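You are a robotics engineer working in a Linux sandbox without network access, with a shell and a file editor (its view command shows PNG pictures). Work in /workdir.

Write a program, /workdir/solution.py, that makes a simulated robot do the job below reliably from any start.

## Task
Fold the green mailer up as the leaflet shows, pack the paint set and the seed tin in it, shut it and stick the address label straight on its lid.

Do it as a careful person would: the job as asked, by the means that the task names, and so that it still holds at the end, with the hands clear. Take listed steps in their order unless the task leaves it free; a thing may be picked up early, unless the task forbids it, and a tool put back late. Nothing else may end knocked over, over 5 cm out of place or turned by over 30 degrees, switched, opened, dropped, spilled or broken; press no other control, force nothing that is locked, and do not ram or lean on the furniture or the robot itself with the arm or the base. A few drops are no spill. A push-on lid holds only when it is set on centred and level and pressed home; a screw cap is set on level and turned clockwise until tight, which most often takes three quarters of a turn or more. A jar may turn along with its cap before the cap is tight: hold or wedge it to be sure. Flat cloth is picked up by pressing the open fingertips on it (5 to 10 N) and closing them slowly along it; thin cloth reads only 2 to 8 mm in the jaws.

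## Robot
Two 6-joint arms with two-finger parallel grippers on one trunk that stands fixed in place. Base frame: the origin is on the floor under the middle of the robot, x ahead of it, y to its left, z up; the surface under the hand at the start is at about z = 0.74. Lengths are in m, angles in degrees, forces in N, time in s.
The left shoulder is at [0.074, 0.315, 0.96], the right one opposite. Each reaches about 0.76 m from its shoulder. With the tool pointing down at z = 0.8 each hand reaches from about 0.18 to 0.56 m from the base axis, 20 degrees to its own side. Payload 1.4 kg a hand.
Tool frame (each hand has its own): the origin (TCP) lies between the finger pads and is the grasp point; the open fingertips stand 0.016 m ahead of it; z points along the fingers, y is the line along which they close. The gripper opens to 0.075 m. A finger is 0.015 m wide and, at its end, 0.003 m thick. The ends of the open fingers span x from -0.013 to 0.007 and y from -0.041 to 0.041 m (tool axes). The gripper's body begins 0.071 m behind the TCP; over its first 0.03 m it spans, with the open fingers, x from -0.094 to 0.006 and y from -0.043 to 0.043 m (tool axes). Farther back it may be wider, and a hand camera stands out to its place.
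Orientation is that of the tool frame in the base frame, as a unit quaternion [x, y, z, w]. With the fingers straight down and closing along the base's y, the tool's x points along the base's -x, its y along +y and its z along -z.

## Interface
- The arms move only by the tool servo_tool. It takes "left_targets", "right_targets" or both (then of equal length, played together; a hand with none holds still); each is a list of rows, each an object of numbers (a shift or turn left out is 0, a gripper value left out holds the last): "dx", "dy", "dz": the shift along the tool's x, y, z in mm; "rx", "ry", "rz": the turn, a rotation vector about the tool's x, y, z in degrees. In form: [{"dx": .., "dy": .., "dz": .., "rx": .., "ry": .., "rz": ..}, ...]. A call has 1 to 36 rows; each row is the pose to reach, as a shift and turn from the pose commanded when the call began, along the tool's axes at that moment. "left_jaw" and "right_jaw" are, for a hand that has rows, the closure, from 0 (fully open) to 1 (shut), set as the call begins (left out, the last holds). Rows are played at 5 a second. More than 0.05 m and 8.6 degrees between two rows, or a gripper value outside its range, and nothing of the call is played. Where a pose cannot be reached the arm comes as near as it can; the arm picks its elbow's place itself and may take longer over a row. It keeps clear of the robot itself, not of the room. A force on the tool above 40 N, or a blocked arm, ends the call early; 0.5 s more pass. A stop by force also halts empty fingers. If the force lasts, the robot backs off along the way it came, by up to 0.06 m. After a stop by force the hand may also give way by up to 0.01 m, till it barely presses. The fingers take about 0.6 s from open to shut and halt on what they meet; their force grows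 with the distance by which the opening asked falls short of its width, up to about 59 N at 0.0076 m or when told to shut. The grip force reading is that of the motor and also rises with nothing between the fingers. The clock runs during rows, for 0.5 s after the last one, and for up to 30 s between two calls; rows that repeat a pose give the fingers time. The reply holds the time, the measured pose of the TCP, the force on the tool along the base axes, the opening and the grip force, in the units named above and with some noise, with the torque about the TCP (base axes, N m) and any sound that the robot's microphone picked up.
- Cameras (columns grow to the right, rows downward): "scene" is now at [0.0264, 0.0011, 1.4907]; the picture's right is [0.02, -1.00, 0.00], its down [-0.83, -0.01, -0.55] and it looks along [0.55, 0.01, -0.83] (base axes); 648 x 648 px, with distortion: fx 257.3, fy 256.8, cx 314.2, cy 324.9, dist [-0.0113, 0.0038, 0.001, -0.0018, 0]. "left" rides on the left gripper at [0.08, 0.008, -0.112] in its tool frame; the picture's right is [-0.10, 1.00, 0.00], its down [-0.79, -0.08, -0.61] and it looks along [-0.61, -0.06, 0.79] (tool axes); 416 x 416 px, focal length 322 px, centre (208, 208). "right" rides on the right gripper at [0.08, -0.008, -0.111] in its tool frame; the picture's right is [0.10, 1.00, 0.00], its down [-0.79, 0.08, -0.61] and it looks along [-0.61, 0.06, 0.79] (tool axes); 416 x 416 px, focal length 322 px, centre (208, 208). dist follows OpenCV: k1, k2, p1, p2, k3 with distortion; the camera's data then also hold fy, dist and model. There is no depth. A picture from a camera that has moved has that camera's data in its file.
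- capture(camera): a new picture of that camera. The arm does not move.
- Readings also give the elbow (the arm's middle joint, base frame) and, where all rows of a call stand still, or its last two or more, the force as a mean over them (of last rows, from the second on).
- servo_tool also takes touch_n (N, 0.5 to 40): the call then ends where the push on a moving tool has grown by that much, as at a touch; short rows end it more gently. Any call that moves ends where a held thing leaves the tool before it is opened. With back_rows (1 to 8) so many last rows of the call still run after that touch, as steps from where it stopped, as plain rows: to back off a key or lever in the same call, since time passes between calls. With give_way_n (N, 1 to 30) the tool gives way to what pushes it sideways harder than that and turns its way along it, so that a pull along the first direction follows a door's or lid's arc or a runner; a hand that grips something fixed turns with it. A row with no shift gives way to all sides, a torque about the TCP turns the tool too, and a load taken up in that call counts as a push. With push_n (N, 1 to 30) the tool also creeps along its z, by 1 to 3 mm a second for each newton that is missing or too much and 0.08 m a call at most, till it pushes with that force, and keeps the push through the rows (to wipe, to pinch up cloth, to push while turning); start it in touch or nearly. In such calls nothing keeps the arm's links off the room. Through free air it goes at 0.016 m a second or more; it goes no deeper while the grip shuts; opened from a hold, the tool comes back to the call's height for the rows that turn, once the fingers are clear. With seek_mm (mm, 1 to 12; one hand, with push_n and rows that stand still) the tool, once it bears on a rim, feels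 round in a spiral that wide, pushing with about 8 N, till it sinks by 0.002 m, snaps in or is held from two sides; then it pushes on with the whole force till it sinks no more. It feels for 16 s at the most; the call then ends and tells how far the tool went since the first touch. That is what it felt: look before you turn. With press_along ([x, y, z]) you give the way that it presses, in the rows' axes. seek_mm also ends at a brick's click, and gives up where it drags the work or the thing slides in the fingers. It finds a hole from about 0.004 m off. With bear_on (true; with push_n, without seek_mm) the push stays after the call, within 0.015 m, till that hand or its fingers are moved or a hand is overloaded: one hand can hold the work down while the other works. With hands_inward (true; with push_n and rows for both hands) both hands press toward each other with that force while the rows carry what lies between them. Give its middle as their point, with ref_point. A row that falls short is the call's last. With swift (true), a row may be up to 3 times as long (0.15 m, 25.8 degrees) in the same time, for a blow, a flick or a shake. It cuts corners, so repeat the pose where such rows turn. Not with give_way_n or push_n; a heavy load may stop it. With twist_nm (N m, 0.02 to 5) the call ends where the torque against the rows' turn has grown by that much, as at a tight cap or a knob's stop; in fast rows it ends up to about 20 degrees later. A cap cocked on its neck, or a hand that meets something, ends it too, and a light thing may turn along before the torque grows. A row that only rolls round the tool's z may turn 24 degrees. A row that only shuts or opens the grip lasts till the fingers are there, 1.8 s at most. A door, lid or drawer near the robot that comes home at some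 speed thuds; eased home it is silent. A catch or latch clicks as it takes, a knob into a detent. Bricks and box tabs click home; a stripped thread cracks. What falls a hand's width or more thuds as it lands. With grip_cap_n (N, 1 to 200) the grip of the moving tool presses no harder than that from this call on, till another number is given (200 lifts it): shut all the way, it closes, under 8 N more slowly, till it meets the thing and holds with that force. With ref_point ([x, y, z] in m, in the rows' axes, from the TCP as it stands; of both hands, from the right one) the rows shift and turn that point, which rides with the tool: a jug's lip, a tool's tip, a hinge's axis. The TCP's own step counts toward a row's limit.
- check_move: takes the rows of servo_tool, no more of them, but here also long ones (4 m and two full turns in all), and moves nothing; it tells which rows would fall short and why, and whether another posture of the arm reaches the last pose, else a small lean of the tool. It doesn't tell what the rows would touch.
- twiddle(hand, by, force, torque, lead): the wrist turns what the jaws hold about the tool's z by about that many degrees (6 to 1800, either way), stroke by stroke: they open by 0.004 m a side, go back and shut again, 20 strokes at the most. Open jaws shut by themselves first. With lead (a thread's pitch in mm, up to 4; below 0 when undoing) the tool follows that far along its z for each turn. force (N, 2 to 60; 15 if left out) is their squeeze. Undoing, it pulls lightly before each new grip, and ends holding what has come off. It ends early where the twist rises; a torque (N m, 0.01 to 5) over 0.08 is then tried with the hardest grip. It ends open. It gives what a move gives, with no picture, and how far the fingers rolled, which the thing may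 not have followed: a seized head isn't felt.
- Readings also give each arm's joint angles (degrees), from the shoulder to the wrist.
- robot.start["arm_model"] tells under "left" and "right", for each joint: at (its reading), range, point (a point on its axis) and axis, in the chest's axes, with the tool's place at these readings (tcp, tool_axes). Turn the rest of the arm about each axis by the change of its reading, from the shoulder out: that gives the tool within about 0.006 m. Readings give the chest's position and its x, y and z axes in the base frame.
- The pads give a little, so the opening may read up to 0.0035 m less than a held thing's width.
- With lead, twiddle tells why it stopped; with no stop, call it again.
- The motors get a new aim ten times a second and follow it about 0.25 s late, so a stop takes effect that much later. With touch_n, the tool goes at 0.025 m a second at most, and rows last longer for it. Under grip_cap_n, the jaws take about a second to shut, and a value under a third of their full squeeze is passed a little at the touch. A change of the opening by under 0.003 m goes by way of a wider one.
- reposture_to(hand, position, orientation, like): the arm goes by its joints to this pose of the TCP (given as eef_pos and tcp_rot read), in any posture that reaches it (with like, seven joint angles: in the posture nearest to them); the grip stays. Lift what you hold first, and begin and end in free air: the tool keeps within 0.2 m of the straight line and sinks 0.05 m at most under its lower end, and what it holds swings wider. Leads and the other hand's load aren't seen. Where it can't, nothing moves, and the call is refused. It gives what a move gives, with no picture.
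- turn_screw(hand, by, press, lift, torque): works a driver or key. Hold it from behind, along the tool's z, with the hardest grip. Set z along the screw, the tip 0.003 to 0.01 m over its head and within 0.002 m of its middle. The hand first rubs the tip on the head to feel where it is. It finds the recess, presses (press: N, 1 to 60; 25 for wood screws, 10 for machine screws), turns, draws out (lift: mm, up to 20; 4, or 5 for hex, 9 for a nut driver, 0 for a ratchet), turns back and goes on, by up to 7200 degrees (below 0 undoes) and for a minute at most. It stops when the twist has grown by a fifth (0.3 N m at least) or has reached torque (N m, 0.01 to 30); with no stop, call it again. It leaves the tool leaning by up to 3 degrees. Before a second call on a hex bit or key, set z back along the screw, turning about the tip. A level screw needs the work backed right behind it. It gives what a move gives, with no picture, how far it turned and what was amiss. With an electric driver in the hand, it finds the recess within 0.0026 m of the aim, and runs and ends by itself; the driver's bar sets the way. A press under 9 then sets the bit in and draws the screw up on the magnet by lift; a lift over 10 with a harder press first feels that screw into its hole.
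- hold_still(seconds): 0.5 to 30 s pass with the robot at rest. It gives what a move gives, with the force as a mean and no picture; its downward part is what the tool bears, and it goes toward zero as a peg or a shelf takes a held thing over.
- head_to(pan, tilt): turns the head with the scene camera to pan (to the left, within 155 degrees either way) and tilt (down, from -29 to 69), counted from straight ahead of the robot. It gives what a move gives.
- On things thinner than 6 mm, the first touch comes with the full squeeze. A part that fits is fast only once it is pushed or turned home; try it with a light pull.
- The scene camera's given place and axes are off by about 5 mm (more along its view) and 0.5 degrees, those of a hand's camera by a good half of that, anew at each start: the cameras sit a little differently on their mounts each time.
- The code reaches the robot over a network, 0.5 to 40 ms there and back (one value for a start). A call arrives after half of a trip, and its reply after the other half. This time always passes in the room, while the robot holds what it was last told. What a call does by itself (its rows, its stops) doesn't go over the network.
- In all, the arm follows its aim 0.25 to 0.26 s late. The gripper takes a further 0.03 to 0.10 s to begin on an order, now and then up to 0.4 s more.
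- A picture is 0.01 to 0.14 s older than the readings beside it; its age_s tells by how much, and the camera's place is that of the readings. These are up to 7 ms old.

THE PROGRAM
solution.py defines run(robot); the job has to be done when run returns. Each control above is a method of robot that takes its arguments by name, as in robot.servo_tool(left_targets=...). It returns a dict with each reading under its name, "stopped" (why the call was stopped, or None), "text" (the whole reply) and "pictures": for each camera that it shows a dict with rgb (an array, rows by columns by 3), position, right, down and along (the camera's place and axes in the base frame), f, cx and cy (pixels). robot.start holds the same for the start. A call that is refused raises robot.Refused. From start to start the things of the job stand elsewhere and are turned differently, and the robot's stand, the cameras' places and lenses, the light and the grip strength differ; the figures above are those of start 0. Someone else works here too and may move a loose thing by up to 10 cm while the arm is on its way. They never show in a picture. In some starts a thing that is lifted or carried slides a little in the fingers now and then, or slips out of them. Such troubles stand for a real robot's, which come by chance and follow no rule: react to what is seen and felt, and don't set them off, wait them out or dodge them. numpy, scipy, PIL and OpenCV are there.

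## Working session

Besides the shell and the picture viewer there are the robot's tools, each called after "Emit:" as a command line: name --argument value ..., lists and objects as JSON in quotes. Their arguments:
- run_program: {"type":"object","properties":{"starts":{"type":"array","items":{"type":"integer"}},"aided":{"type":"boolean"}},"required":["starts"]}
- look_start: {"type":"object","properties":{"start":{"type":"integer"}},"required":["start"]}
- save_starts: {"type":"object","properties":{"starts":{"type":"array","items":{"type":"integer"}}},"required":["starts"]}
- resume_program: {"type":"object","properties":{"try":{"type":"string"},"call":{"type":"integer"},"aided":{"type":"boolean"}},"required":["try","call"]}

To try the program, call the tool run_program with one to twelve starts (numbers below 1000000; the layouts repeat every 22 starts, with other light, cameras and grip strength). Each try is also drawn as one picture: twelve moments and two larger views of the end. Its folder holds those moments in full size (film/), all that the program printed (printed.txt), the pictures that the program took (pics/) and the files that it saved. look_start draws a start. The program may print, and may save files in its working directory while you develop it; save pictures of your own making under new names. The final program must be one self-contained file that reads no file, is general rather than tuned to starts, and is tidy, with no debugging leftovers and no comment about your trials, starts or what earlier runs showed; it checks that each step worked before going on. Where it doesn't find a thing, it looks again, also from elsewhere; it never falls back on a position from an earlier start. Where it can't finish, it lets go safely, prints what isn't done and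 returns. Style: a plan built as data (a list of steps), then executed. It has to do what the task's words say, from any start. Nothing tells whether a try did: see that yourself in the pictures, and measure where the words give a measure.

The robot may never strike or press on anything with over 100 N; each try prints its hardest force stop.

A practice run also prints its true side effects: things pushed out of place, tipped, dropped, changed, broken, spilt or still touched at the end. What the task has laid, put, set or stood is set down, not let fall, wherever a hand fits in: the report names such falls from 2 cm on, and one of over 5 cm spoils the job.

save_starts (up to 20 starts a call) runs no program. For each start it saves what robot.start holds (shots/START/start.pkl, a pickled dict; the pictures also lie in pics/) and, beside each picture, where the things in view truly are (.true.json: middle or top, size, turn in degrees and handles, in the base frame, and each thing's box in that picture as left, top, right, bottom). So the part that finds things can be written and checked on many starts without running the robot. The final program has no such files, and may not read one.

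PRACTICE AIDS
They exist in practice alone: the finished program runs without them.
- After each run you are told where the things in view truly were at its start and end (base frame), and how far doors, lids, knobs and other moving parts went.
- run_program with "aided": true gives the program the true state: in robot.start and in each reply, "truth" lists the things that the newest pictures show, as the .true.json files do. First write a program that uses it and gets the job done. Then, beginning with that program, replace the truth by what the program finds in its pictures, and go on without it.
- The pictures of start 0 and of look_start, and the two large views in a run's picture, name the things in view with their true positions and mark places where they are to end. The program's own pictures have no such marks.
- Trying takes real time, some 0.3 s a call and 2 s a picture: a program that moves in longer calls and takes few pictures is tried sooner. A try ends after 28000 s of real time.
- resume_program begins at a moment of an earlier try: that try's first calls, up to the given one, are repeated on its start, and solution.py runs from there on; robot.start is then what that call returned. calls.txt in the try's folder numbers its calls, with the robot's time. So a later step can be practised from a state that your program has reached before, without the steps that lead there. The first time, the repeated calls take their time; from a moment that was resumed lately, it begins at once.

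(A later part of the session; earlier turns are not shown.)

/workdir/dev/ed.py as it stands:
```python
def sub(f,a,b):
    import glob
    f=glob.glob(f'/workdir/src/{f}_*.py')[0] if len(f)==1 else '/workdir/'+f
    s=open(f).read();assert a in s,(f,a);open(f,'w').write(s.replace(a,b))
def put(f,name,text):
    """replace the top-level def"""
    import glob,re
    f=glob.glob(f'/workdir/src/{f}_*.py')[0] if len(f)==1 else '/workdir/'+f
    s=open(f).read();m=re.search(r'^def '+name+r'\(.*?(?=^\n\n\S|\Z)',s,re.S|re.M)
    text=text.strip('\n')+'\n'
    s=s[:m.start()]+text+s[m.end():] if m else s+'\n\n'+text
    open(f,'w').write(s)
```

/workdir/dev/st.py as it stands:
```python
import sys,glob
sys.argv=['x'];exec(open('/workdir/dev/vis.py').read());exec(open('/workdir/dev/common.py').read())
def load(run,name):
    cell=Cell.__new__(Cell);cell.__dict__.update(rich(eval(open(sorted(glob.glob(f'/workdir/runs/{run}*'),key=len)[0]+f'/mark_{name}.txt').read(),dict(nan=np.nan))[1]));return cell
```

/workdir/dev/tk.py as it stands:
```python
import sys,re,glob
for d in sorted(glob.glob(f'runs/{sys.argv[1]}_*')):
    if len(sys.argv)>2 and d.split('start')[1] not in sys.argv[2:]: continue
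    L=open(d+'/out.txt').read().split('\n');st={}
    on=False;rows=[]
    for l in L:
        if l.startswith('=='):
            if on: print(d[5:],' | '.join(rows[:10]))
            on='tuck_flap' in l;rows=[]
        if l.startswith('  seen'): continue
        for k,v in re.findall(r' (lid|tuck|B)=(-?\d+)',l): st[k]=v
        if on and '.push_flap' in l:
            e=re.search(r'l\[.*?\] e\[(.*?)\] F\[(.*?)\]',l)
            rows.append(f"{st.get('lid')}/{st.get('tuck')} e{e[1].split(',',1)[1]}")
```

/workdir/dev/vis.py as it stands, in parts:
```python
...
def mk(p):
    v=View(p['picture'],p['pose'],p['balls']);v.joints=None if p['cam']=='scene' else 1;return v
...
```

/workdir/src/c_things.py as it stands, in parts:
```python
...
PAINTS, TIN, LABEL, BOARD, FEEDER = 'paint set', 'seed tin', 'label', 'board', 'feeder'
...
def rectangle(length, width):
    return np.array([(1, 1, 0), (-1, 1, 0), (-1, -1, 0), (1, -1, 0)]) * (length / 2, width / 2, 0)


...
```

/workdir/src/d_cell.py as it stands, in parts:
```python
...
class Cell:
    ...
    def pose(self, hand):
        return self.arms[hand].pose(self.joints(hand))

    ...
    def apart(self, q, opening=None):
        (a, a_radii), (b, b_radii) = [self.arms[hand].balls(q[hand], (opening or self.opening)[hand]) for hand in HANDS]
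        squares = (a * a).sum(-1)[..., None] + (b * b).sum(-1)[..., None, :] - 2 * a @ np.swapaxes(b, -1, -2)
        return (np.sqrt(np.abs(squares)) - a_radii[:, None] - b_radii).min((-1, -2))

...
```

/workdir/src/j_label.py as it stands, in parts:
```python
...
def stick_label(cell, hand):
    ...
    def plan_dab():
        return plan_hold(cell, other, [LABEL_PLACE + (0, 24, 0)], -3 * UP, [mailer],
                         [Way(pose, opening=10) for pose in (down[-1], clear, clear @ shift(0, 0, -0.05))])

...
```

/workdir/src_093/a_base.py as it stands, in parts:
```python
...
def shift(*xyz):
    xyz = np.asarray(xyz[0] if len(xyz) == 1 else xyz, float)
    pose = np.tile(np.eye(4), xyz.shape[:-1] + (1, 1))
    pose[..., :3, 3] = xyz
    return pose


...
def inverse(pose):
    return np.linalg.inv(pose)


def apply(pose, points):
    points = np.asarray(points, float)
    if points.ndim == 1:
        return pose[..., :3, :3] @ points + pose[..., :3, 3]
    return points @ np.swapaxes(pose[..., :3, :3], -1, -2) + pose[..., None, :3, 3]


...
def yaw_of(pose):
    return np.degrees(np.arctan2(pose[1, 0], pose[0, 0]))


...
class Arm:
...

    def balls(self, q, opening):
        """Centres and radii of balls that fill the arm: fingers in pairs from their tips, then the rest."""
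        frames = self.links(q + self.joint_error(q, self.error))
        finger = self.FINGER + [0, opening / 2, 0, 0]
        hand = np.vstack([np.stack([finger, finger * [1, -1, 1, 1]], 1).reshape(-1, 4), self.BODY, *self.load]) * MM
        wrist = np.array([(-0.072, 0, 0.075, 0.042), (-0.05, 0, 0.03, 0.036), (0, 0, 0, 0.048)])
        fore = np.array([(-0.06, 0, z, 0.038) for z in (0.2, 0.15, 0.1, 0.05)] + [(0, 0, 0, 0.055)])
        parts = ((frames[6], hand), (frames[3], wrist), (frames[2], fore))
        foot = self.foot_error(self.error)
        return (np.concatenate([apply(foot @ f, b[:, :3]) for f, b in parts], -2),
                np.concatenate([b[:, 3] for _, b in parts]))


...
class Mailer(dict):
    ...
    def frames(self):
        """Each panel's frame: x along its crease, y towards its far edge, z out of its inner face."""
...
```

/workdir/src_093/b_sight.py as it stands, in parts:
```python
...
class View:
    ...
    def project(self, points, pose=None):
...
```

```bash
cd /workdir && cat > /tmp/e.py <<'E'
exec(open('/workdir/dev/ed.py').read())
sub('a','''    def balls(self, q, opening):
        """Centres and radii of balls that fill the arm: fingers in pairs from their tips, then the rest."""''','''    def balls(self, q, opening, whole=False):
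        """Centres and radii of balls that fill the arm, whole or up to its elbow: fingers in pairs from their tips, then the rest."""''')
sub('a',"""        parts = ((frames[6], hand), (frames[3], wrist), (frames[2], fore))
""","""        upper = np.array([(0, 0, z, 0.036) for z in (0.18, 0.13, 0.08)])
        parts = [(frames[6], hand), (frames[3], wrist), (frames[2], fore)] + [(frames[1], upper)] * whole
""")
sub('d',"self.arms[hand].balls(q[hand], (opening or self.opening)[hand]) for","self.arms[hand].balls(q[hand], (opening or self.opening)[hand], True) for")
sub('j',"(down[-1], clear, clear @ shift(0, 0, -0.05))","(down[-1], away, clear @ shift(0, 0, -0.01))")
E
python3 /tmp/e.py; sed -i 's/push_flap/push_backed/' dev/tk.py; grep -n "push_flap" dev/*.py; cat dev/sim.py | head -80; (OMP_NUM_THREADS=1 timeout 280 python3 dev/sim.py late 0 > /dev/null 2>&1 &) ; sed -n '250,414p' runs/093_start27/out.txt | cut -c1-170 | grep -v '\.follow\|\.unpress\|\.press '
```

```text
"""Blind dry run over layouts."""
import sys,os,glob
os.chdir('/workdir/tmp')
exec(''.join(open(f).read() for f in sorted(glob.glob('/workdir/src/*.py')))+open('/workdir/dev/wrap.py').read())
plan_pair=_pp;Cell.move=_move;Cell.wait=_wait
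LAY=rich(eval(open('/workdir/dev/layouts.txt').read()))
class Fake:
    class Refused(Exception): pass
    def __init__(s):
        s.start=pickle.load(open('/workdir/shots/16/start.pkl','rb'));s.t=0;s.start.pop('truth',None)
        s.P={h:Arm(h).read_pose(PARK[h]) for h in HANDS};s.w={h:.075 for h in HANDS};s.start.update(s.rep())
    def rep(s):
        o=dict(t=s.t,text='',stopped=None)
        for h in HANDS: o.update({h+'_eef_pos':s.P[h][:3,3],h+'_tcp_rot':Rotation.from_matrix(s.P[h][:3,:3]).as_quat(),h+'_grip_width':s.w[h],h+'_joint angles':[0]*7})
        return o
    def check_move(s,**k): return dict(text='')
    def hold_still(s,seconds): s.t+=seconds;cell.clicks+=1;return s.rep()
    def reposture_to(s,**k): return s.rep()
    def head_to(s,**k): return s.rep()
    def servo_tool(s,**k):
        for h in HANDS:
            if h+'_targets' in k:
                r=list(k[h+'_targets'][-1].values());s.P[h]=s.P[h]@rigid(np.array(r[:3])/1000,r[3:]);n=len(k[h+'_targets']);assert np.isfinite(r).all()
            if h+'_jaw' in k: s.w[h]=0.075*(1-k[h+'_jaw']) or (NOW[0]=='pack' and ('grip_cap_n' in k or h in cell.taken_from))*SIZES[PAINTS if cell.packed else TIN][1]
        s.t+=n*0.2+0.5;return s.rep()
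Cell.joints=lambda s,h:s.aim[h] if h in s.aim else PARK[h]
Cell.push=lambda s,h:s.force[h]
class V: pose=np.eye(4)
Cell.look=lambda s,c:V()
def observe(cell,views=None,hidden=()): return 0
def find_thing(view,name,top,reach):
    if name==LABEL and NOW[0]=='press_label': return Block(shift(top)@turn('z',cell.mailer['yaw']),SIZES[name])
    return cell.blocks.get(name) or Block(shift(top)@shift(0,0,-SIZES[name][2]/2),SIZES[name])
def find_label(*a): return {LABEL:cell.blocks[LABEL]}
def survey(cell):
    yield 0
    cell.mailer=L['mailer'];cell.blocks.update(L['blocks']);cell.table_edge=L['edge']
def calibrate(cell,h): yield 0
_ch=chart
def chart(cell,goal):
    f=_ch(cell,goal)
    def g(m): p=f(m);AH[:]=[p[3]];return p
    return g
AH=[]
def fit_mailer(v,m,c): return AH.pop() if AH and sys._getframe(1).f_code.co_name=='tow' else m
for n in sys.argv[2:]:
    L=LAY[int(n)];cell=Cell(Spy(Fake()));sys.stdout=open(f'sim{n}.txt','w',buffering=1)
    if sys.argv[1]=='late':
        perform(survey(cell));P=make_plan();k=[s.what for s in P].index('find the seed tin')
        cell.mailer=Mailer(x=max(410,L['edge']*1000+100),y=(L['blocks'][BOARD].top[1]+L['blocks'][LABEL].top[1])*300-20,yaw=-90)
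        for s in P[:k]: cell.mailer.update({a:u for a,(_,u) in s.creases.items()})
        cell.boss=[{s.what for s in P[:k]},set(),P[k].what]
    try: work(cell,sys.argv[1] if sys.argv[1] not in('late','all') else None)
    except Exception: traceback.print_exc(file=sys.stdout)
== 1180s #710 prise_side left 
  strain 1.6 -> slide 390 0 -105 (2s)
1203 #718  .tow l[-192,-2,7] e[-1,-1,2] F[0.5,0.2,-1.5] w0 r[191,-1,7] e[1,0,3] F[-0.2,0.3,-2.0] w0 
1205 #720  .tow l[-191,-2,5] e[-1,-2,1] F[0.3,0.2,-7.0] w0 r[191,-1,7] e[1,-1,2] F[-0.6,0.5,-8.7] w0 
1207 #722  .tow l[-179,6,6] e[-7,-12,1] F[4.0,3.7,-9.0] w0 r[200,-32,8] e[-4,13,3] F[1.3,-4.4,-4.8] w0 
1210 #725  .tow l[-180,6,28] e[-1,1,-1] F[-0.1,-0.2,0.6] w0 r[200,-29,33] e[0,2,1] F[-0.0,0.0,-0.7] w0 
  tow [-191, 0] [190, -1] 1x -> 397 35 -94
1215 #732  .tow l[-190,-1,7] e[0,-1,2] F[0.2,0.2,-1.2] w0 r[191,-2,7] e[0,-1,3] F[-0.4,0.5,-2.3] w0 
1217 #734  .tow l[-192,-1,6] e[-2,-1,1] F[0.4,0.5,-7.8] w0 r[192,-2,7] e[2,-1,2] F[-0.5,0.7,-9.1] w0 
1219 #736  .tow l[-179,7,6] e[-7,-11,1] F[3.8,3.5,-9.0] w0 r[200,-34,8] e[-4,10,3] F[1.1,-4.1,-5.6] w0 
1221 #739  .tow l[-181,8,31] e[-1,1,1] F[0.3,0.0,-0.7] w0 r[198,-33,32] e[-2,0,0] F[0.0,0.0,-0.0] w0 
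  tow [-191, 0] [190, -1] 1x -> 397 35 -94
  seen lid=3 |
1250 #757  .prise l[-220,5,14] e[-3,0,9] F[1.0,1.2,-8.8] w42 
1251 #759  .prise l[-191,-3,11] e[14,-7,-5] F[0.1,-0.2,0.0] w43 
1253 #761  .prise l[-146,-1,24] e[60,-6,9] F[0.5,0.1,-0.5] w42 r[38,-4,7] e[-2,-4,0] F[-4.6,0.3,-18.6] w0 
1257 #763  .prise l[-222,2,24] e[-1,-2,-1] F[0.2,-0.1,0.7] w42 r[42,-2,6] e[2,-2,0] F[-0.1,0.3,-18.8] w0 
1259 #765  .prise l[-219,3,14] e[-2,-2,9] F[1.2,1.4,-8.9] w42 
1261 #767  .prise l[-191,0,10] e[14,-4,-5] F[0.1,-0.2,0.1] w42 
1262 #769  .prise l[-178,2,16] e[27,-2,2] F[0.1,0.2,-0.3] w43 r[38,-4,6] e[-2,-4,0] F[-4.8,0.5,-18.8] w0 
1265 #771  .prise l[-220,4,29] e[0,-1,-1] F[-0.1,-0.2,0.7] w43 r[42,-2,6] e[2,-2,-1] F[-0.1,0.2,-18.5] w0 
  seen B=75 Lw=31 |
  seen |
  FAILED
== 1278s #780 prise_side left RETRY
  strain 1.5 -> slide 390 0 -105 (1s)
1299 #788  .tow l[-192,-2,7] e[-2,-1,2] F[0.5,0.3,-1.8] w0 r[191,-1,6] e[1,-1,2] F[-0.2,0.3,-1.1] w0 
1301 #790  .tow l[-192,-2,5] e[-1,-2,1] F[0.5,0.4,-7.5] w0 r[192,-1,6] e[2,0,1] F[-0.3,0.1,-7.3] w0 
1303 #792  .tow l[-180,5,6] e[-8,-12,1] F[4.1,3.4,-8.8] w0 r[198,-24,7] e[-6,19,2] F[1.2,-4.8,-5.1] w0 
1305 #795  .tow l[-181,6,29] e[-1,1,0] F[0.2,-0.2,0.3] w0 r[198,-22,31] e[0,2,0] F[-0.2,-0.0,-0.1] w0 
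  tow [-191, 0] [190, 0] 1x -> 397 35 -94
1310 #802  .tow l[-191,-2,7] e[-1,-1,2] F[0.4,0.2,-1.3] w0 r[192,-1,6] e[2,-1,1] F[-0.3,0.2,-0.9] w0 
1312 #804  .tow l[-191,-2,5] e[-1,-1,1] F[0.3,0.3,-7.4] w0 r[192,-1,6] e[2,-1,1] F[-0.2,0.1,-7.3] w0 
1314 #806  .tow l[-180,5,5] e[-8,-12,1] F[3.9,3.4,-8.8] w0 r[197,-23,7] e[-7,20,2] F[1.4,-5.1,-4.4] w0 
1316 #809  .tow l[-181,6,29] e[-1,1,-1] F[0.1,-0.1,0.3] w0 r[198,-20,31] e[1,2,0] F[-0.1,-0.2,0.1] w0 
  tow [-191, 0] [190, 0] 1x -> 397 35 -94
  seen x=396 |
1344 #827  .prise l[-215,2,6] e[2,-3,1] F[-0.3,-0.0,-3.4] w41 
1346 #829  .prise l[-202,3,6] e[4,-1,-1] F[2.8,-0.2,-2.2] w42 
1348 #831  .prise l[-198,4,8] e[8,-1,2] F[11.3,0.1,-1.8] w43 r[38,-4,6] e[-2,-4,0] F[-4.6,0.2,-18.5] w0 
1350 #833  .prise l[-182,2,50] e[7,-2,-1] F[10.0,-0.2,-4.9] w42 
1352 #835  .wait l[-182,2,50] e[7,-2,-1] F[9.9,-0.2,-4.8] w42 r[37,-4,6] e[-3,-4,0] F[-4.6,0.2,-18.5] w0 x=396 B=75 Lt=13 Li=44 Rfe=90
1356 #837  .prise l[-222,3,23] e[-1,-2,-2] F[0.1,-0.0,0.9] w42 r[41,-2,6] e[2,-2,-1] F[0.1,-0.0,-18.3] w0 
1357 #839  .prise l[-218,3,14] e[-1,-2,8] F[1.0,1.3,-8.6] w42 
1359 #841  .prise l[-200,2,11] e[5,-2,-4] F[2.1,-0.5,-0.7] w42 
1361 #843  .prise l[-200,3,12] e[5,-2,-2] F[4.4,-0.2,0.1] w42 r[37,-3,6] e[-3,-4,0] F[-4.7,0.4,-18.6] w0 
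1362 #845  .prise l[-162,3,61] e[11,-1,-1] F[3.3,0.0,-1.6] w42 
1365 #847  .wait l[-162,3,61] e[11,-1,-1] F[3.1,-0.0,-1.5] w42 r[37,-3,6] e[-3,-4,0] F[-4.7,0.4,-18.6] w0 Li=69 Lw=33
1368 #849  .prise l[-220,3,28] e[-1,-2,-3] F[0.0,-0.2,1.6] w42 r[41,-1,6] e[1,-1,0] F[-0.1,0.2,-18.6] w0 
  seen Li=30 |
== 1381s #858 prise_side right 
  strain 1.4 -> slide 390 10 -105 (2s)
1403 #868  .tow l[-125,-19,9] e[1,2,5] F[1.6,2.2,-4.3] w0 r[190,-2,8] e[0,-1,4] F[-1.1,1.8,-4.8] w0 
1405 #870  .tow l[-125,-20,8] e[1,1,3] F[1.1,1.3,-9.5] w0 r[192,-2,8] e[1,-1,3] F[-1.3,1.7,-11.2] w0 
1407 #872  .tow l[-121,-14,8] e[0,0,4] F[3.3,4.6,-10.9] w0 r[193,-32,8] e[-1,10,4] F[1.1,-5.4,-3.8] w0 
1409 #875  .tow l[-120,-13,33] e[0,2,1] F[0.4,0.9,-1.3] w0 r[194,-31,32] e[1,2,0] F[0.0,-0.4,0.9] w0 
  tow [-126, -21] [191, -1] 2x -> 398 36 -95
1414 #882  .tow l[-125,-18,9] e[1,3,5] F[1.4,1.9,-3.9] w0 r[192,-1,8] e[2,-1,4] F[-1.2,1.6,-4.9] w0 
1416 #884  .tow l[-126,-19,8] e[0,2,3] F[1.2,1.5,-9.3] w0 r[193,-2,8] e[2,-1,3] F[-1.4,2.2,-12.0] w0 
1418 #886  .tow l[-121,-15,8] e[-1,1,4] F[4.6,5.2,-12.3] w0 r[194,-33,8] e[-1,10,4] F[0.9,-5.1,-4.2] w0 
1420 #889  .tow l[-121,-16,33] e[0,2,0] F[-0.4,-0.5,0.2] w0 r[196,-32,32] e[1,1,0] F[0.1,-0.5,0.6] w0 
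  tow [-126, -21] [191, -1] 1x -> 399 36 -95
  seen x=399 |
1452 #909  .prise r[217,0,21] e[-1,-4,14] F[-2.9,4.7,-18.3] w42 
1454 #911  .prise r[196,-1,23] e[-9,-5,1] F[-1.7,1.0,-4.3] w43 
1456 #913  .prise r[139,12,46] e[-66,8,25] F[-0.2,-0.0,-0.7] w43 l[-37,-4,5] e[3,-4,-1] F[4.5,0.3,-18.2] w0 
1460 #915  .prise r[221,1,26] e[0,-2,0] F[-0.2,0.8,-1.5] w42 l[-40,-4,4] e[0,-4,-2] F[-0.1,0.5,-18.1] w0 
1462 #917  .prise r[224,1,19] e[6,-3,12] F[-3.9,4.4,-18.2] w42 
1464 #919  .prise r[200,-8,15] e[-5,-11,-5] F[-1.5,0.8,-1.2] w42 
1465 #921  .prise r[176,7,28] e[-29,4,8] F[-0.3,0.2,-0.4] w42 l[-37,-4,5] e[3,-4,-2] F[4.5,0.3,-18.1] w0 
1468 #923  .prise r[222,2,29] e[3,-2,-3] F[0.1,-0.3,1.5] w42 l[-40,-4,4] e[0,-4,-2] F[-0.2,0.1,-17.9] w0 
  seen |
  seen |
  FAILED
== 1484s #932 prise_side right RETRY
  strain 1.5 -> slide 390 0 -105 (4s)
1510 #942  .tow l[-124,-21,8] e[2,-1,4] F[1.2,1.9,-3.3] w0 r[192,-2,7] e[1,-1,3] F[-0.4,0.7,-2.5] w0 
1512 #944  .tow l[-125,-22,7] e[1,-1,2] F[1.0,1.7,-9.8] w0 r[192,-3,7] e[1,-2,2] F[-0.4,0.6,-8.8] w0 
1514 #946  .tow l[-122,-21,8] e[-1,-3,3] F[4.6,4.2,-11.9] w0 r[193,-30,8] e[-2,14,3] F[0.4,-4.8,-4.6] w0 
1516 #949  .tow l[-122,-21,32] e[0,1,1] F[0.2,-0.0,-0.5] w0 r[195,-27,32] e[2,3,0] F[-0.1,-0.3,0.3] w0 
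  tow [-126, -21] [190, -1] 2x -> 399 35 -95
1521 #956  .tow l[-126,-22,8] e[0,-1,4] F[1.6,1.9,-4.0] w0 r[192,-1,7] e[1,-1,3] F[-0.5,0.5,-2.3] w0 
1523 #958  .tow l[-127,-22,7] e[-1,-2,3] F[1.6,2.1,-10.8] w0 r[193,-1,7] e[2,-1,2] F[-0.7,0.8,-9.1] w0 
1525 #960  .tow l[-123,-22,8] e[-3,-4,3] F[5.1,3.9,-12.3] w0 r[192,-29,7] e[-3,14,3] F[0.5,-5.0,-4.2] w0 
1527 #963  .tow l[-124,-21,32] e[-1,1,0] F[0.1,-0.1,-0.1] w0 r[192,-26,32] e[0,3,1] F[-0.4,0.1,-0.6] w0 
  tow [-126, -21] [190, -1] 1x -> 399 35 -95
  seen Rbe=87 |
1557 #983  .prise r[224,-2,14] e[7,-6,8] F[-3.4,3.4,-14.5] w42 
1559 #985  .prise r[203,-10,10] e[-3,-13,-6] F[-2.2,0.9,-1.6] w42 
1561 #987  .prise r[197,-10,11] e[-9,-13,-4] F[-10.2,1.3,-0.6] w43 l[-37,-4,5] e[3,-4,-1] F[4.4,0.1,-17.9] w0 
1562 #989  .prise r[134,0,60] e[-51,-4,8] F[-0.3,-0.1,-0.7] w42 
1565 #991  .wait l[-37,-4,5] e[3,-4,-1] F[4.4,0.1,-17.9] w0 r[134,-1,59] e[-51,-4,7] F[-0.3,-0.0,-0.5] w42 x=399
1569 #993  .prise r[222,2,25] e[1,-2,-1] F[-0.1,0.0,0.3] w42 l[-41,-3,4] e[-1,-3,-2] F[-0.3,0.0,-17.6] w0 
1571 #995  .prise r[224,2,19] e[6,-2,12] F[-3.8,3.9,-17.3] w42 
1573 #997  .prise r[205,0,22] e[-1,-3,1] F[-3.6,1.2,-6.0] w42 
1574 #999  .prise r[174,9,30] e[-32,5,11] F[-0.3,0.4,-1.5] w42 l[-36,-4,5] e[4,-4,-1] F[4.4,0.1,-18.0] w0 
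1578 #1001  .prise r[221,3,30] e[1,0,-1] F[-0.0,-0.1,0.7] w42 l[-41,-3,4] e[-1,-3,-2] F[-0.1,0.3,-17.9] w0 
  seen |
  seen |
  FAILED
== 1592s #1010 prise_side right RETRY
  strain 1.4 -> slide 390 10 -105 (5s)
1618 #1020  .tow l[-124,-18,9] e[1,3,5] F[1.2,1.5,-3.0] w0 r[191,0,9] e[1,0,4] F[-1.0,1.4,-4.3] w1 
1620 #1022  .tow l[-125,-19,8] e[1,2,3] F[0.8,1.2,-8.7] w0 r[192,-1,8] e[1,0,3] F[-1.1,1.3,-10.7] w1 
1622 #1024  .tow l[-121,-17,8] e[-1,1,4] F[4.8,4.5,-11.9] w0 r[192,-31,8] e[-3,12,3] F[1.0,-5.5,-2.8] w0 
1625 #1027  .tow l[-122,-19,32] e[-1,1,0] F[0.1,0.1,-0.2] w0 r[194,-29,33] e[1,3,0] F[-0.0,-0.3,0.4] w1 
  tow [-126, -21] [191, -1] 2x -> 401 35 -95
1629 #1034  .tow l[-126,-18,9] e[0,3,5] F[1.8,2.3,-4.5] w0 r[191,0,8] e[1,1,4] F[-0.9,1.4,-4.1] w1 
1631 #1036  .tow l[-126,-20,7] e[0,2,3] F[1.0,1.0,-9.0] w0 r[193,0,8] e[2,1,3] F[-1.0,1.3,-10.6] w1 
1633 #1038  .tow l[-122,-19,8] e[-2,2,4] F[5.6,3.4,-11.4] w0 r[194,-32,8] e[-2,12,4] F[1.0,-5.6,-3.2] w0 
1636 #1041  .tow l[-124,-20,33] e[-2,1,1] F[0.8,0.7,-1.9] w0 r[195,-29,34] e[1,3,1] F[-0.2,0.1,-0.6] w1 
  tow [-126, -21] [191, -1] 1x -> 402 35 -96
  seen |
1667 #1061  .prise r[224,1,20] e[7,-3,13] F[-4.0,4.6,-18.6] w42 
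1669 #1063  .prise r[203,-1,22] e[-3,-5,1] F[-2.9,1.4,-6.0] w42 
1670 #1065  .prise r[139,12,44] e[-67,8,24] F[0.0,-0.1,-0.4] w42 l[-37,-3,5] e[3,-2,-1] F[4.6,0.1,-18.1] w0 
1675 #1067  .prise r[224,1,26] e[3,-2,0] F[-0.6,0.8,-1.5] w42 l[-41,-2,4] e[-1,-2,-2] F[-0.1,0.1,-17.8] w0 
1676 #1069  .prise r[224,1,19] e[7,-3,12] F[-4.0,4.4,-18.2] w42 
1678 #1071  .prise r[199,-8,14] e[-7,-12,-6] F[-1.1,0.4,-0.0] w42 
1680 #1073  .prise r[177,8,30] e[-29,4,11] F[-0.7,0.5,-2.3] w42 l[-37,-3,5] e[3,-3,-1] F[4.7,0.2,-18.1] w0 
1683 #1075  .prise r[220,3,29] e[0,-1,-3] F[0.3,-0.3,1.7] w42 l[-41,-2,4] e[-1,-2,-2] F[-0.0,0.1,-17.9] w0 
  seen |
  seen |
  FAILED
== 1699s #1084 prise_side right RETRY
  strain 1.4 -> slide 380 40 -100 (5s)
1722 #1094  .tow l[-125,-22,8] e[0,-1,4] F[1.3,1.6,-3.7] w0 r[190,2,10] e[-1,3,6] F[-1.8,1.3,-4.2] w0 
1724 #1096  .tow l[-126,-22,7] e[0,-2,2] F[1.1,1.3,-9.2] w0 r[191,2,9] e[0,2,5] F[-2.2,1.7,-11.2] w0 
1726 #1098  .tow l[-130,-28,7] e[0,2,3] F[-0.5,-2.0,-8.4] w0 r[189,-22,9] e[1,12,5] F[-0.6,-4.0,-7.0] w0 
1728 #1101  .tow l[-126,-24,32] e[1,2,1] F[-0.4,-0.2,0.0] w0 r[193,-7,32] e[2,3,-1] F[0.8,-1.2,1.6] w0 
  tow [-126, -21] [191, -1] 2x -> 396 38 -97
1733 #1108  .tow l[-126,-22,8] e[0,-1,4] F[1.4,1.9,-4.3] w0 r[190,2,9] e[-1,3,5] F[-2.4,2.1,-5.7] w0 
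1735 #1110  .tow l[-126,-23,7] e[0,-2,2] F[1.3,1.9,-10.3] w0 r[190,2,9] e[-1,2,5] F[-2.5,2.1,-12.3] w0 
1736 #1112  .tow l[-126,-27,7] e[0,1,2] F[0.2,-2.4,-8.1] w0 r[190,-11,9] e[0,12,5] F[-0.2,-3.9,-6.8] w0 
1738 #1115  .tow l[-126,-31,7] e[1,4,3] F[0.1,-2.7,-7.7] w0 r[191,-26,9] e[0,11,5] F[-0.9,-3.4,-8.5] w0 
1740 #1118  .tow l[-125,-25,31] e[0,2,0] F[-0.1,-0.1,-0.0] w0 r[193,-11,34] e[1,2,1] F[-1.2,0.6,-2.5] w0 
  tow [-126, -21] [191, -1] 2x -> 385 40 -100
  seen x=385 y=40 yaw=-100 Ri=-3 |
   stop 1765.7 stopped in row 4 (right hand): the force on the tool passed its limit at 40 N (the reading ['prise_side', 'prise']
1769 #1140  .prise r[221,1,8] e[3,-3,1] F[-1.4,1.1,-7.2] w42 
1771 #1142  .prise r[201,1,9] e[-4,-2,0] F[-2.4,0.1,-2.6] w42 
1772 #1144  .prise r[197,2,10] e[-8,-2,2] F[-11.0,0.3,-1.5] w43 l[-17,-3,5] e[3,-3,-1] F[4.6,0.0,-18.0] w0 
1774 #1146  .prise r[182,1,53] e[-6,-3,1] F[-9.9,0.2,-5.9] w42 
1777 #1148  .wait l[-17,-3,5] e[3,-3,-1] F[4.6,0.0,-18.0] w0 r[181,1,54] e[-7,-3,1] F[-10.0,0.2,-6.1] w42 x=385 y=40 yaw=-100 Rt=11 Ri=46
1780 #1150  .prise r[222,2,25] e[1,-2,-1] F[0.1,-0.2,0.4] w41 l[-21,-4,4] e[-1,-4,-2] F[-0.2,-0.2,-17.6] w0 
1782 #1152  .prise r[221,1,8] e[4,-3,1] F[-1.2,1.0,-7.0] w41 
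1784 #1154  .prise r[200,3,9] e[-5,-1,0] F[-1.9,0.0,-2.2] w42 
1785 #1156  .prise r[199,3,9] e[-6,-1,1] F[-4.3,0.1,-0.8] w42 l[-17,-3,5] e[3,-3,-2] F[4.6,0.0,-18.0] w0 
1787 #1158  .prise r[162,3,61] e[-14,-1,1] F[-2.1,-0.8,0.2] w42 
1790 #1160  .wait l[-17,-3,5] e[3,-3,-2] F[4.6,0.0,-18.0] w0 r[162,3,61] e[-14,-1,1] F[-2.1,-0.8,0.2] w42 Ro=2 Rt=14 Ri=67
1793 #1162  .prise r[221,3,31] e[1,-1,-1] F[-0.0,-0.1,0.7] w41 l[-21,-4,4] e[-1,-4,-3] F[-0.2,-0.1,-17.6] w0 
  seen Rbe=91 Ro=3 Ri=22 |
== 1808s #1173 raise_side left 
```

```bash
cd /workdir && python3 - <<'E'
exec(open('/workdir/dev/st.py').read())
from PIL import Image
import os
r='runs/093_start27';cell=load('093_start27',932)
P=pickle.load(open(r+'/views.pkl','rb'));F=sorted([f for f in os.listdir(f'{r}/pics') if f.endswith('png')],key=lambda f:int(f.split('_')[0]));F=F[len(F)-len(P):]
ims=[]
for f,p in zip(F,P):
    if 926<=p['n']<=932:
        im=np.array(Image.open(f'{r}/pics/{f}').convert('RGB'));p['picture']['rgb']=im;v=mk(p)
        x,y,w=(170,200,280) if p['cam']=='scene' else (0,0,416);S=600
        im=cv2.resize(im[y:y+w,x:x+w],(S,S),interpolation=cv2.INTER_CUBIC)
        for n in (FEEDER,BOARD):
            b=cell.blocks[n];c=apply(b.pose,rectangle(*b.size[:2])-(0,0,b.size[2]/2))
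            cv2.polylines(im,[((v.project(c)-(x,y)+.5)*S/w).astype(np.int32)],True,(255,0,0),1)
        ims.append(im);T=p['truth']
Image.fromarray(np.hstack(ims)).save('tmp/a.png')
I=inverse(cell.mailer.pose)
for n in cell.blocks: b=cell.blocks[n];print(n,np.round(apply(I@b.pose,rectangle(*b.size[:2]))[:,:2]*1000).tolist())
for n,t in T.items():
    if 'mailer' not in n: print(n,t.get('centre'),t.get('size'),t.get('yaw'))
print(cell.blocks[FEEDER].pose[:3,3]*1000,yaw_of(cell.blocks[FEEDER].pose),cell.table_edge)
E
sed -n '/^def prise(/,/^def prise_wing/p;/^def prise_side/,/^def /p' src/g_fold.py; cat tmp/sim0.txt | grep -v '\.' | tail
```

```text
stand [[-443.0, -276.0], [-415.0, -600.0], [581.0, -514.0], [554.0, -190.0]]
mast [[-6.0, -341.0], [8.0, -500.0], [148.0, -488.0], [134.0, -329.0]]
leaflet [[-265.0, 461.0], [-244.0, 370.0], [185.0, 468.0], [164.0, 560.0]]
shirt [[304.0, 279.0], [458.0, 186.0], [604.0, 428.0], [451.0, 521.0]]
board [[-245.0, -102.0], [-241.0, 27.0], [-420.0, 34.0], [-425.0, -96.0]]
seed tin [[-402.0, -10.0], [-398.0, -60.0], [-348.0, -56.0], [-352.0, -6.0]]
paint set [[-269.0, -81.0], [-266.0, 9.0], [-300.0, 9.0], [-303.0, -81.0]]
label [[318.0, 80.0], [268.0, 82.0], [264.0, 6.0], [314.0, 4.0]]
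feeder [[356.0, 145.0], [236.0, 150.0], [231.0, 33.0], [350.0, 27.0]]
paint set [0.393, 0.315, 0.758] [0.09, 0.034, 0.018] 173.0
seed tin [0.404, 0.404, 0.758] [0.05, 0.05, 0.018] 173.0
address label [0.424, -0.263, 0.815] [0.05, 0.076, 0.0] -69.0
gift board [0.399, 0.363, 0.744] [0.13, 0.18, 0.009] 173.0
label feeder [0.463, -0.266, 0.777] [0.12, 0.118, 0.075] -98.0
yellow painting shirt [0.689, -0.43, 0.772] None None
[ 462.6 -264.5  777.5] -97.50000000000001 0.23400000000000043
def prise(cell, hand, panel, edge, spots, passes):
    """Creases a flat panel by the friction of a fingertip on its cut edge, in passes of (push, angle).
    Once the edge stands a little off the table, the pad gets a better hold and needs less push."""
    way, hold, worst = plan_prise(cell, hand, panel, edge, spots)
    inward = unit(way(0, 1).force)
    yield worst
    press(cell, OTHER[hand], hold)
    cell.travel(hand, way(0, 0, 0, 14, 15).pose, way(0).opening)
    for push, goal in passes:
        cell.move({hand: [way(0, 0, 0, 12, 8), way(0, 0, -3, 12)]}, speed=0.025)
        table = max((cell.pose(hand) - way(0).pose)[2, 3] / MM + 1, 0)
        cell.move({hand: [way(0, 0, -1, 12, table), way(0, 3, -1.5, 0, table), way(0, 3, -3, 0, table)]}, speed=0.025)
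        cell.move({hand: [way(0, 8, -3, 0, table - 1), way(0, push, -1, 0, table - 1)], OTHER[hand]: [hold] * 2})
        too_low = (cell.pose(hand) - way(0).pose)[2, 3] / MM
        too_near = 3.5 * (cell.push(hand) @ inward - push)
        if too_near > -2 * push:
            cell.move({hand: [way(angle, push, min(angle / 12, 1.8), too_near, 1 + too_low)
                              for angle in np.linspace(0, goal, 7)[1:]]})
            cell.wait(2)
        cell.move({hand: [Way(cell.pose(hand)), way(goal - 15, 0, 0, 18, 10), way(goal / 3, 0, 0, 18)],
                   OTHER[hand]: [Way(hold.pose, hold.force * (0, 0, 1))] * 3})
    unpress(cell, OTHER[hand])


def prise_wing(cell, hand):
def prise_side(cell, hand):
    s = SIDE[hand]
    yield from prise(cell, hand, hand + ' wall top', (s * 225.6, 0), [(-s * 40, 0), (-s * 20, 0)], [(11, 38), (5, 50)])


def plan_brace(cell, hand, push, other_ways):
== 0s #0 locate left seed tin 
== 3s #3 pack left seed tin 
== 44s #32 locate left paint set 
== 53s #36 pack left paint set 
== 98s #70 fold_wing left 
```

View /workdir/tmp/a.png

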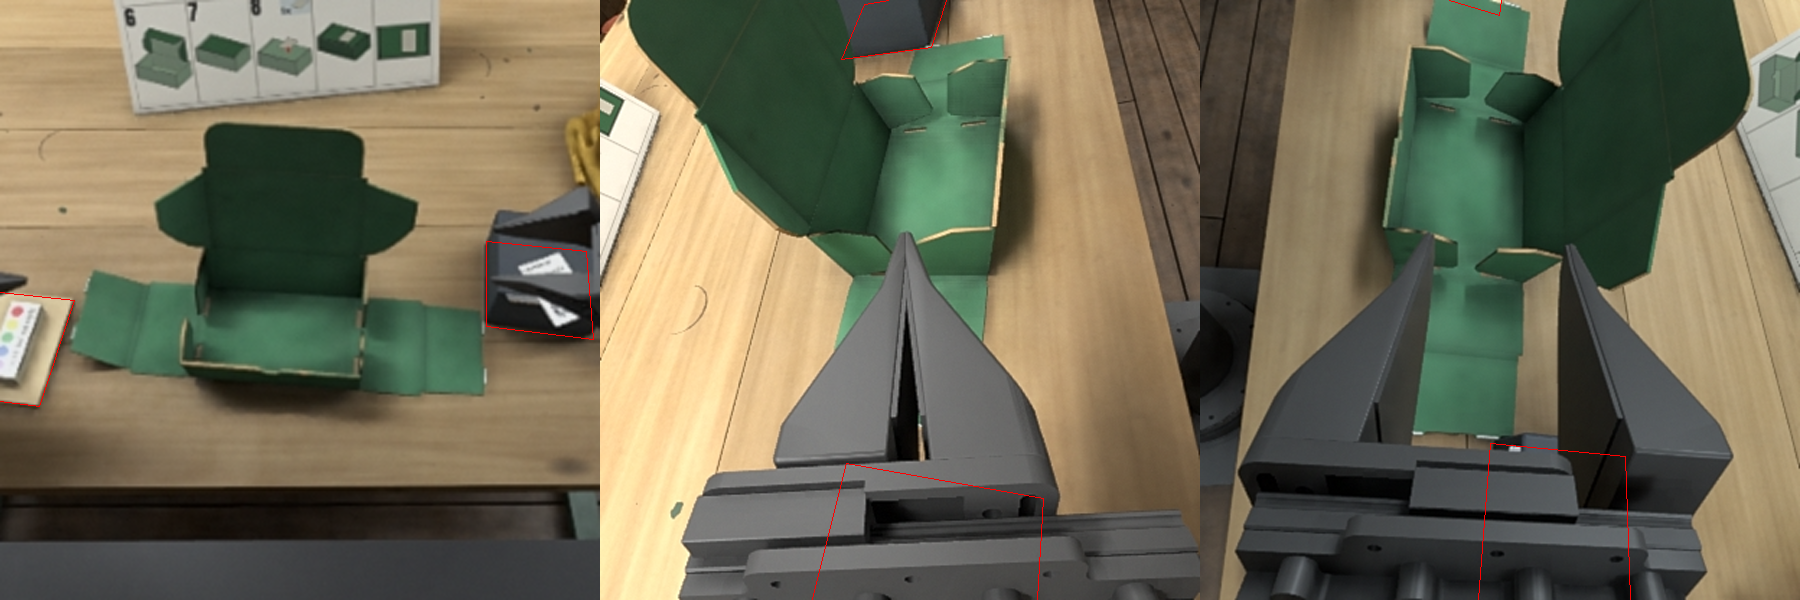

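```bash
cd /workdir && cat src/g_slide.py; grep -n "def distance" -A6 src/a_base.py | head -12; grep -v '^[0-9]' runs/093_start27/out.txt | sed -n '1,75p' | cut -c1-120 | grep '==\|slide\|tow \|seen'
```

```text
# -------------------------------------------------------------------------------------- sliding

PLACES = {'x': np.arange(250, 631, 10), 'y': np.arange(-240, 301, 10), 'yaw': np.arange(-180, 180, 5)}
SLIDING_SPOTS = MM * np.array([(s * x, y, CARD) for s in (1, -1) for x, y in (
    (125, 20), (125, -20), (190, 0), (50, 0), (50, -88), (50, 88), (45, 150), (45, 200), (35, 255))])


def clearances(cell):
    """For all PLACES of the mailer: how far it stays from other things, and its weight from the table's edge."""
    points = placed(cell.mailer.stack(), RIM_PANEL, RIM_POINT)[::3]
    points = apply(turn('z', PLACES['yaw']) @ inverse(cell.mailer.pose), points)[..., :2] / MM
    steps = np.arange(-600, 1000, 5)
    floor = np.stack(np.meshgrid(steps * MM, steps * MM, TABLE + 5 * MM, indexing='ij'), -1)[:, :, 0]
    free = np.min([block.distance(floor) for block in cell.blocks.values()], 0)
    rows, columns = [((PLACES[key] - steps[0]) // 5) for key in 'xy']
    room = np.stack([np.min([free[np.ix_(rows + i, columns + j)] for i, j in np.round(turned / 5).astype(int)], 0)
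                     for turned in points], -1)
    return room, np.broadcast_to((PLACES['x'][:, None, None] + points[..., 0].mean(1)) * MM - cell.table_edge, room.shape)


def chart(cell, goal):
    """A function that gives, from any state of the mailer, its states on the roomiest way to the goal."""
    def index(mailer):
        return np.array([np.abs(wrap(values - mailer[key], 360 if key == 'yaw' else 1e4)).argmin() for key, values in PLACES.items()])

    room, footing = clearances(cell)
    toll = 3 * lack(room, 0.01, 0.035) + 30 * lack(room, -0.003, 0.008) + 10 * lack(footing, 0.04, 0.08)
    toll[[0, -1]] = toll[:, [0, -1]] = 1e6
    moves = np.indices((3, 3, 3)).reshape(3, -1).T - 1
    lengths = np.linalg.norm(moves * (1, 1, 1.5), axis=1)
    to_go, last = np.full(toll.shape, 1e12), None
    to_go[tuple(index(goal))] = 0
    while not np.array_equal(to_go, last):
        last, to_go = to_go, np.minimum(to_go, grey_erosion(to_go, structure=-lengths.reshape(3, 3, 3), mode='wrap') + toll)

    def path_from(start):
        trail = [index(start)]
        while to_go[tuple(trail[-1] % toll.shape)] > 0:
            ahead = to_go[tuple(((trail[-1] + moves) % toll.shape).T)]
            trail.append(trail[-1] + moves[(ahead + np.where(lengths, lengths, np.inf)).argmin()])
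        path = np.array([[values[0] + i * (values[1] - values[0]) for i, values in zip(place, PLACES.values())] for place in trail], float)
        ends = [(mailer['x'], mailer['y'], near[2] + wrap(mailer['yaw'] - near[2])) for mailer, near in ((start, path[0]), (goal, path[-1]))]
        path = uniform_filter1d(np.vstack([[ends[0]] * 2, path[1:-1], [ends[1]] * 2]), 3, axis=0, mode='nearest')
        return [start.changed(dict(zip(PLACES, place))) for place in path]

    return path_from


def towing_strain(cell, hand, poses, mailer):
    arm = cell.arms[hand]
    return (strain(cell, hand, poses, -6 * UP, [mailer], skip=cell.locked) + lack(arm.slack(arm.joints(above(poses, 40))), 4, 14)
            + lack(apply(poses, TIP)[:, 0] - cell.table_edge, 0.02, 0.04))


def worth_of(cell, hand, grips, path):
    """How far along the path, and how easily, the hand can keep each grip (a pose in the mailer's frame)."""
    costs = np.array([towing_strain(cell, hand, state.pose @ grips, state) for state in path])
    return (np.cumprod(costs < 1.2, 0) * (1 - costs / 3))[3:].sum(0)


def choose_pinch(cell, path, sides):
    """The grip of one hand on a finished side of the box that takes it farthest along the path."""
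    options = []
    for side in sides:
        grips = np.array([shift(SIDE[side] * 90 * MM, 0, 56 * MM) @ turn('z', roll) @ DOWN @ turn('y', -tilt)
                          for roll in (90, -90) for tilt in (20, 10, 30, 40, 50)])
        for hand in HANDS:
            options += zip(worth_of(cell, hand, grips, path), [{hand: Way(grip, -1.5 * UP, 36)} for grip in grips])
    return max(options, key=lambda option: option[0])


def choose_fingertips(cell, path):
    """The grips in which both hands' fingertips, pressed on the card, take it farthest along the path."""
    mailer, middle, options = cell.mailer, path[len(path) // 3].pose, []
    spots = SLIDING_SPOTS[mailer.distance(apply(mailer.pose, SLIDING_SPOTS)) < 3 * MM]
    for hand in HANDS:
        x, y, _ = (spots - apply(inverse(middle), cell.arms[hand].foot[:3, 3])).T
        grips = np.vstack([shift(spots) @ turn('z', np.degrees(np.arctan2(y, x))) @ turn('x', SIDE[hand] * lean) @ DOWN
                           @ turn('y', -tilt) @ shift(0, 0, -16 * MM) for lean in (0, 15) for tilt in range(10, 51, 10)])
        options.append(list(zip(worth_of(cell, hand, grips, path), grips)))
    pairs = [(min(a_worth, b_worth) * np.interp(np.linalg.norm((a - b)[:2, 3]), (0.08, 0.18, 0.35), (0, 0.3, 1)), dict(zip(HANDS, (a, b))))
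             for a_worth, a in options[0] for b_worth, b in options[1]]
    best, poses = (0, {}), np.array([state.pose for state in path])
    for worth, grips in sorted(pairs, key=lambda pair: -pair[0]):
        if worth <= best[0]:
            break
        apart = cell.apart({hand: cell.arms[hand].joints(poses @ grips[hand]) for hand in HANDS}, dict.fromkeys(HANDS, 0))
        best = max(best, (worth * np.cumprod(~(apart < 0.025)).mean(), grips), key=lambda pair: pair[0])
    return best[0], {hand: Way(grip, -6 * UP) for hand, grip in best[1].items()}


def choose_flanks(cell, path):
    """The grips in which the hands, with the box between them, take it farthest along the path."""
    worths, grips = [], {}
    for hand, s in SIDE.items():
        attitudes = ATTITUDES[(s * ATTITUDES[:, 0, 2] < -0.6) & (ATTITUDES[:, 2, 2] < -0.5)]
        poses = shift(s * 97 * MM, 0, 35 * MM) @ attitudes @ shift(-TIP)
        worth = worth_of(cell, hand, poses, path)
        worths.append(worth.max())
        grips[hand] = Way(poses[worth.argmax()], np.array([-5 * s, 0, 0]))
    return min(worths), grips


def miss(mailer, goal):
    """How far the mailer is from its goal; under 1 it has arrived."""
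    return np.maximum(np.hypot(goal['x'] - mailer['x'], goal['y'] - mailer['y']) / 10, abs(wrap(goal['yaw'] - mailer['yaw'])) / 4)


def tow(cell, grips, path_from):
    """Takes the mailer along its path, looking after each short move, for as long as the grips (ways
    in the mailer's frame) last."""
    def force(hand):
        return cell.mailer.pose[:3, :3] @ grips[hand].force

    def clear(hand, pose):
        return shift(-unit(force(hand)) * (24 + grips[hand].opening / 2) * MM) @ pose

    poses = {hand: cell.mailer.pose @ grip.pose for hand, grip in grips.items()}
    for hand, pose in poses.items():
        cell.travel(hand, clear(hand, pose), grips[hand].opening)
    cell.move({hand: [pose] for hand, pose in poses.items()}, speed=0.04)
    cell.move({hand: [Way(pose, force(hand))] * 3 for hand, pose in poses.items()}, jaws=dict.fromkeys(grips, 0), grip_cap_n=40)
    slips = dict.fromkeys(grips, np.zeros(3))
    for count in range(15):
        path = path_from(cell.mailer)
        ahead = path[3]
        poses = {hand: ahead.pose @ shift(slips[hand]) @ grip.pose for hand, grip in grips.items()}
        joints = {**cell.aim, **{hand: cell.arms[hand].joints(pose) for hand, pose in poses.items()}}
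        worst = max(towing_strain(cell, hand, pose[None], ahead)[0] for hand, pose in poses.items())
        if count and (miss(cell.mailer, path[-1]) < 0.6 or worst > 1.5 or cell.apart(joints) < 0.02
                      or max(map(np.linalg.norm, slips.values())) > 0.04):
            break
        forces = {hand: force(hand) - 0.45 * force(hand)[2] * unit(apply(pose, TIP) - apply(cell.aimed(hand), TIP))
                  for hand, pose in poses.items()}
        try:
            cell.move({hand: [Way(cell.aimed(hand), forces[hand]), Way(poses[hand], forces[hand])] for hand in grips})
        except Trouble:
            break
        cell.mailer = fit_mailer([cell.look('scene')], path[2], [])
        slips = {hand: apply(inverse(cell.mailer.pose) @ poses[hand], TIP) - apply(grip.pose, TIP) for hand, grip in grips.items()}
    cell.move({hand: [cell.pose(hand)] * 2 + [clear(hand, cell.pose(hand))] for hand in grips},
              jaws={hand: grip.opening for hand, grip in grips.items()})


def slide(cell, goal):
    """Slides the mailer over the table to the goal, or as near to it as it will go."""
    path_from, left = chart(cell, goal), [np.inf] * 2
    sides = [side for side in SIDE if side + ' inner wall' in cell.locked]
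    while miss(cell.mailer, goal) > 1:
        path = path_from(cell.mailer)
        worth, grips = choose_pinch(cell, path[:30], sides) if sides else choose_fingertips(cell, path[:12])
        if cell.mailer['lid'] > 30 or len(sides) > 1 and not worth:
            worth, grips = choose_flanks(cell, path[:12])
        if not worth or len(path) >= min(left[:-1]):
            return
        left.append(len(path))
        tow(cell, grips, path_from)
        cell.mailer = fit_mailer([cell.look('scene')], cell.mailer, [])
109:    def distance(self, points):
110-        beyond = np.abs(apply(inverse(self.pose), points)) - np.asarray(self.size) / 2
111-        return np.linalg.norm(np.maximum(beyond, 0), axis=-1) + np.minimum(beyond.max(-1), 0)
112-
113-
114-# ----------------------------------------------------------------------------------------- arms
115-
--
307:    def distance(self, points, skip=()):
308-        nearest = np.full(points.shape[:-1], np.inf)
309-        for name, frame in self.frames().items():
310-            if name not in skip:
== 0s #0 survey 
== 12s #8 calibrate left 
== 91s #54 calibrate right 
== 168s #98 prise_wing left 
  strain 4.8 -> slide 340 0 -90 
  tow [50, -87] [34, 254] 6x -> 467 16 47
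  at Trouble prepare slide tow tow travel park travel
  seen x=467 y=15 yaw=47 |
  seen |
== 243s #144 prise_wing left 
  strain 22.4 -> slide 340 0 -90 (1s)
  tow [35, 255] [-50, -88] 3x -> 452 -3 38
  tow [35, 255] [-50, -88] 2x -> 435 -25 29
  tow [35, 255] [-50, -88] 4x -> 425 -42 1
  tow [-35, 255] [50, -88] 5x -> 422 -10 -32
  tow [-36, 255] [125, -21] 3x -> 387 16 -48
  tow [-36, 254] [190, -1] 4x -> 326 31 -80
  tow [-191, 0] [190, 0] 3x -> 339 -1 -90
  seen x=340 y=-1 yaw=-90 Li=-4 |
  seen Lw=33 | Li-5
== 458s #342 crease_front left 
  strain 1.3 -> slide 410 40 -90 (7s)
  tow [-190, 0] [190, 0] 6x -> 409 41 -91
  seen x=410 y=42 |
  seen x=395 y=35 F=33 |
== 582s #407 raise_back left 
  seen yaw=-94 B=45 Li=0 |
== 663s #452 stand_front left 
  seen x=399 F=83 |
== 758s #501 stand_back left 
  seen F=77 B=84 tuck=4 Lw=24 |
== 854s #542 fold_ear left back wall 
  seen B=74 Lbe=89 |
== 933s #585 fold_ear left front wall 
  seen Lfe=84 Li=-3 |
== 1006s #628 fold_ear right back wall 
  seen B=78 Rbe=91 |
== 1103s #667 fold_ear right front wall 
  seen F=80 Rfe=90 |
== 1180s #710 prise_side left 
  strain 1.6 -> slide 390 0 -105 (2s)
  tow [-191, 0] [190, -1] 1x -> 397 35 -94
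  tow [-191, 0] [190, -1] 1x -> 397 35 -94
  seen lid=3 |
  seen B=75 Lw=31 |
```

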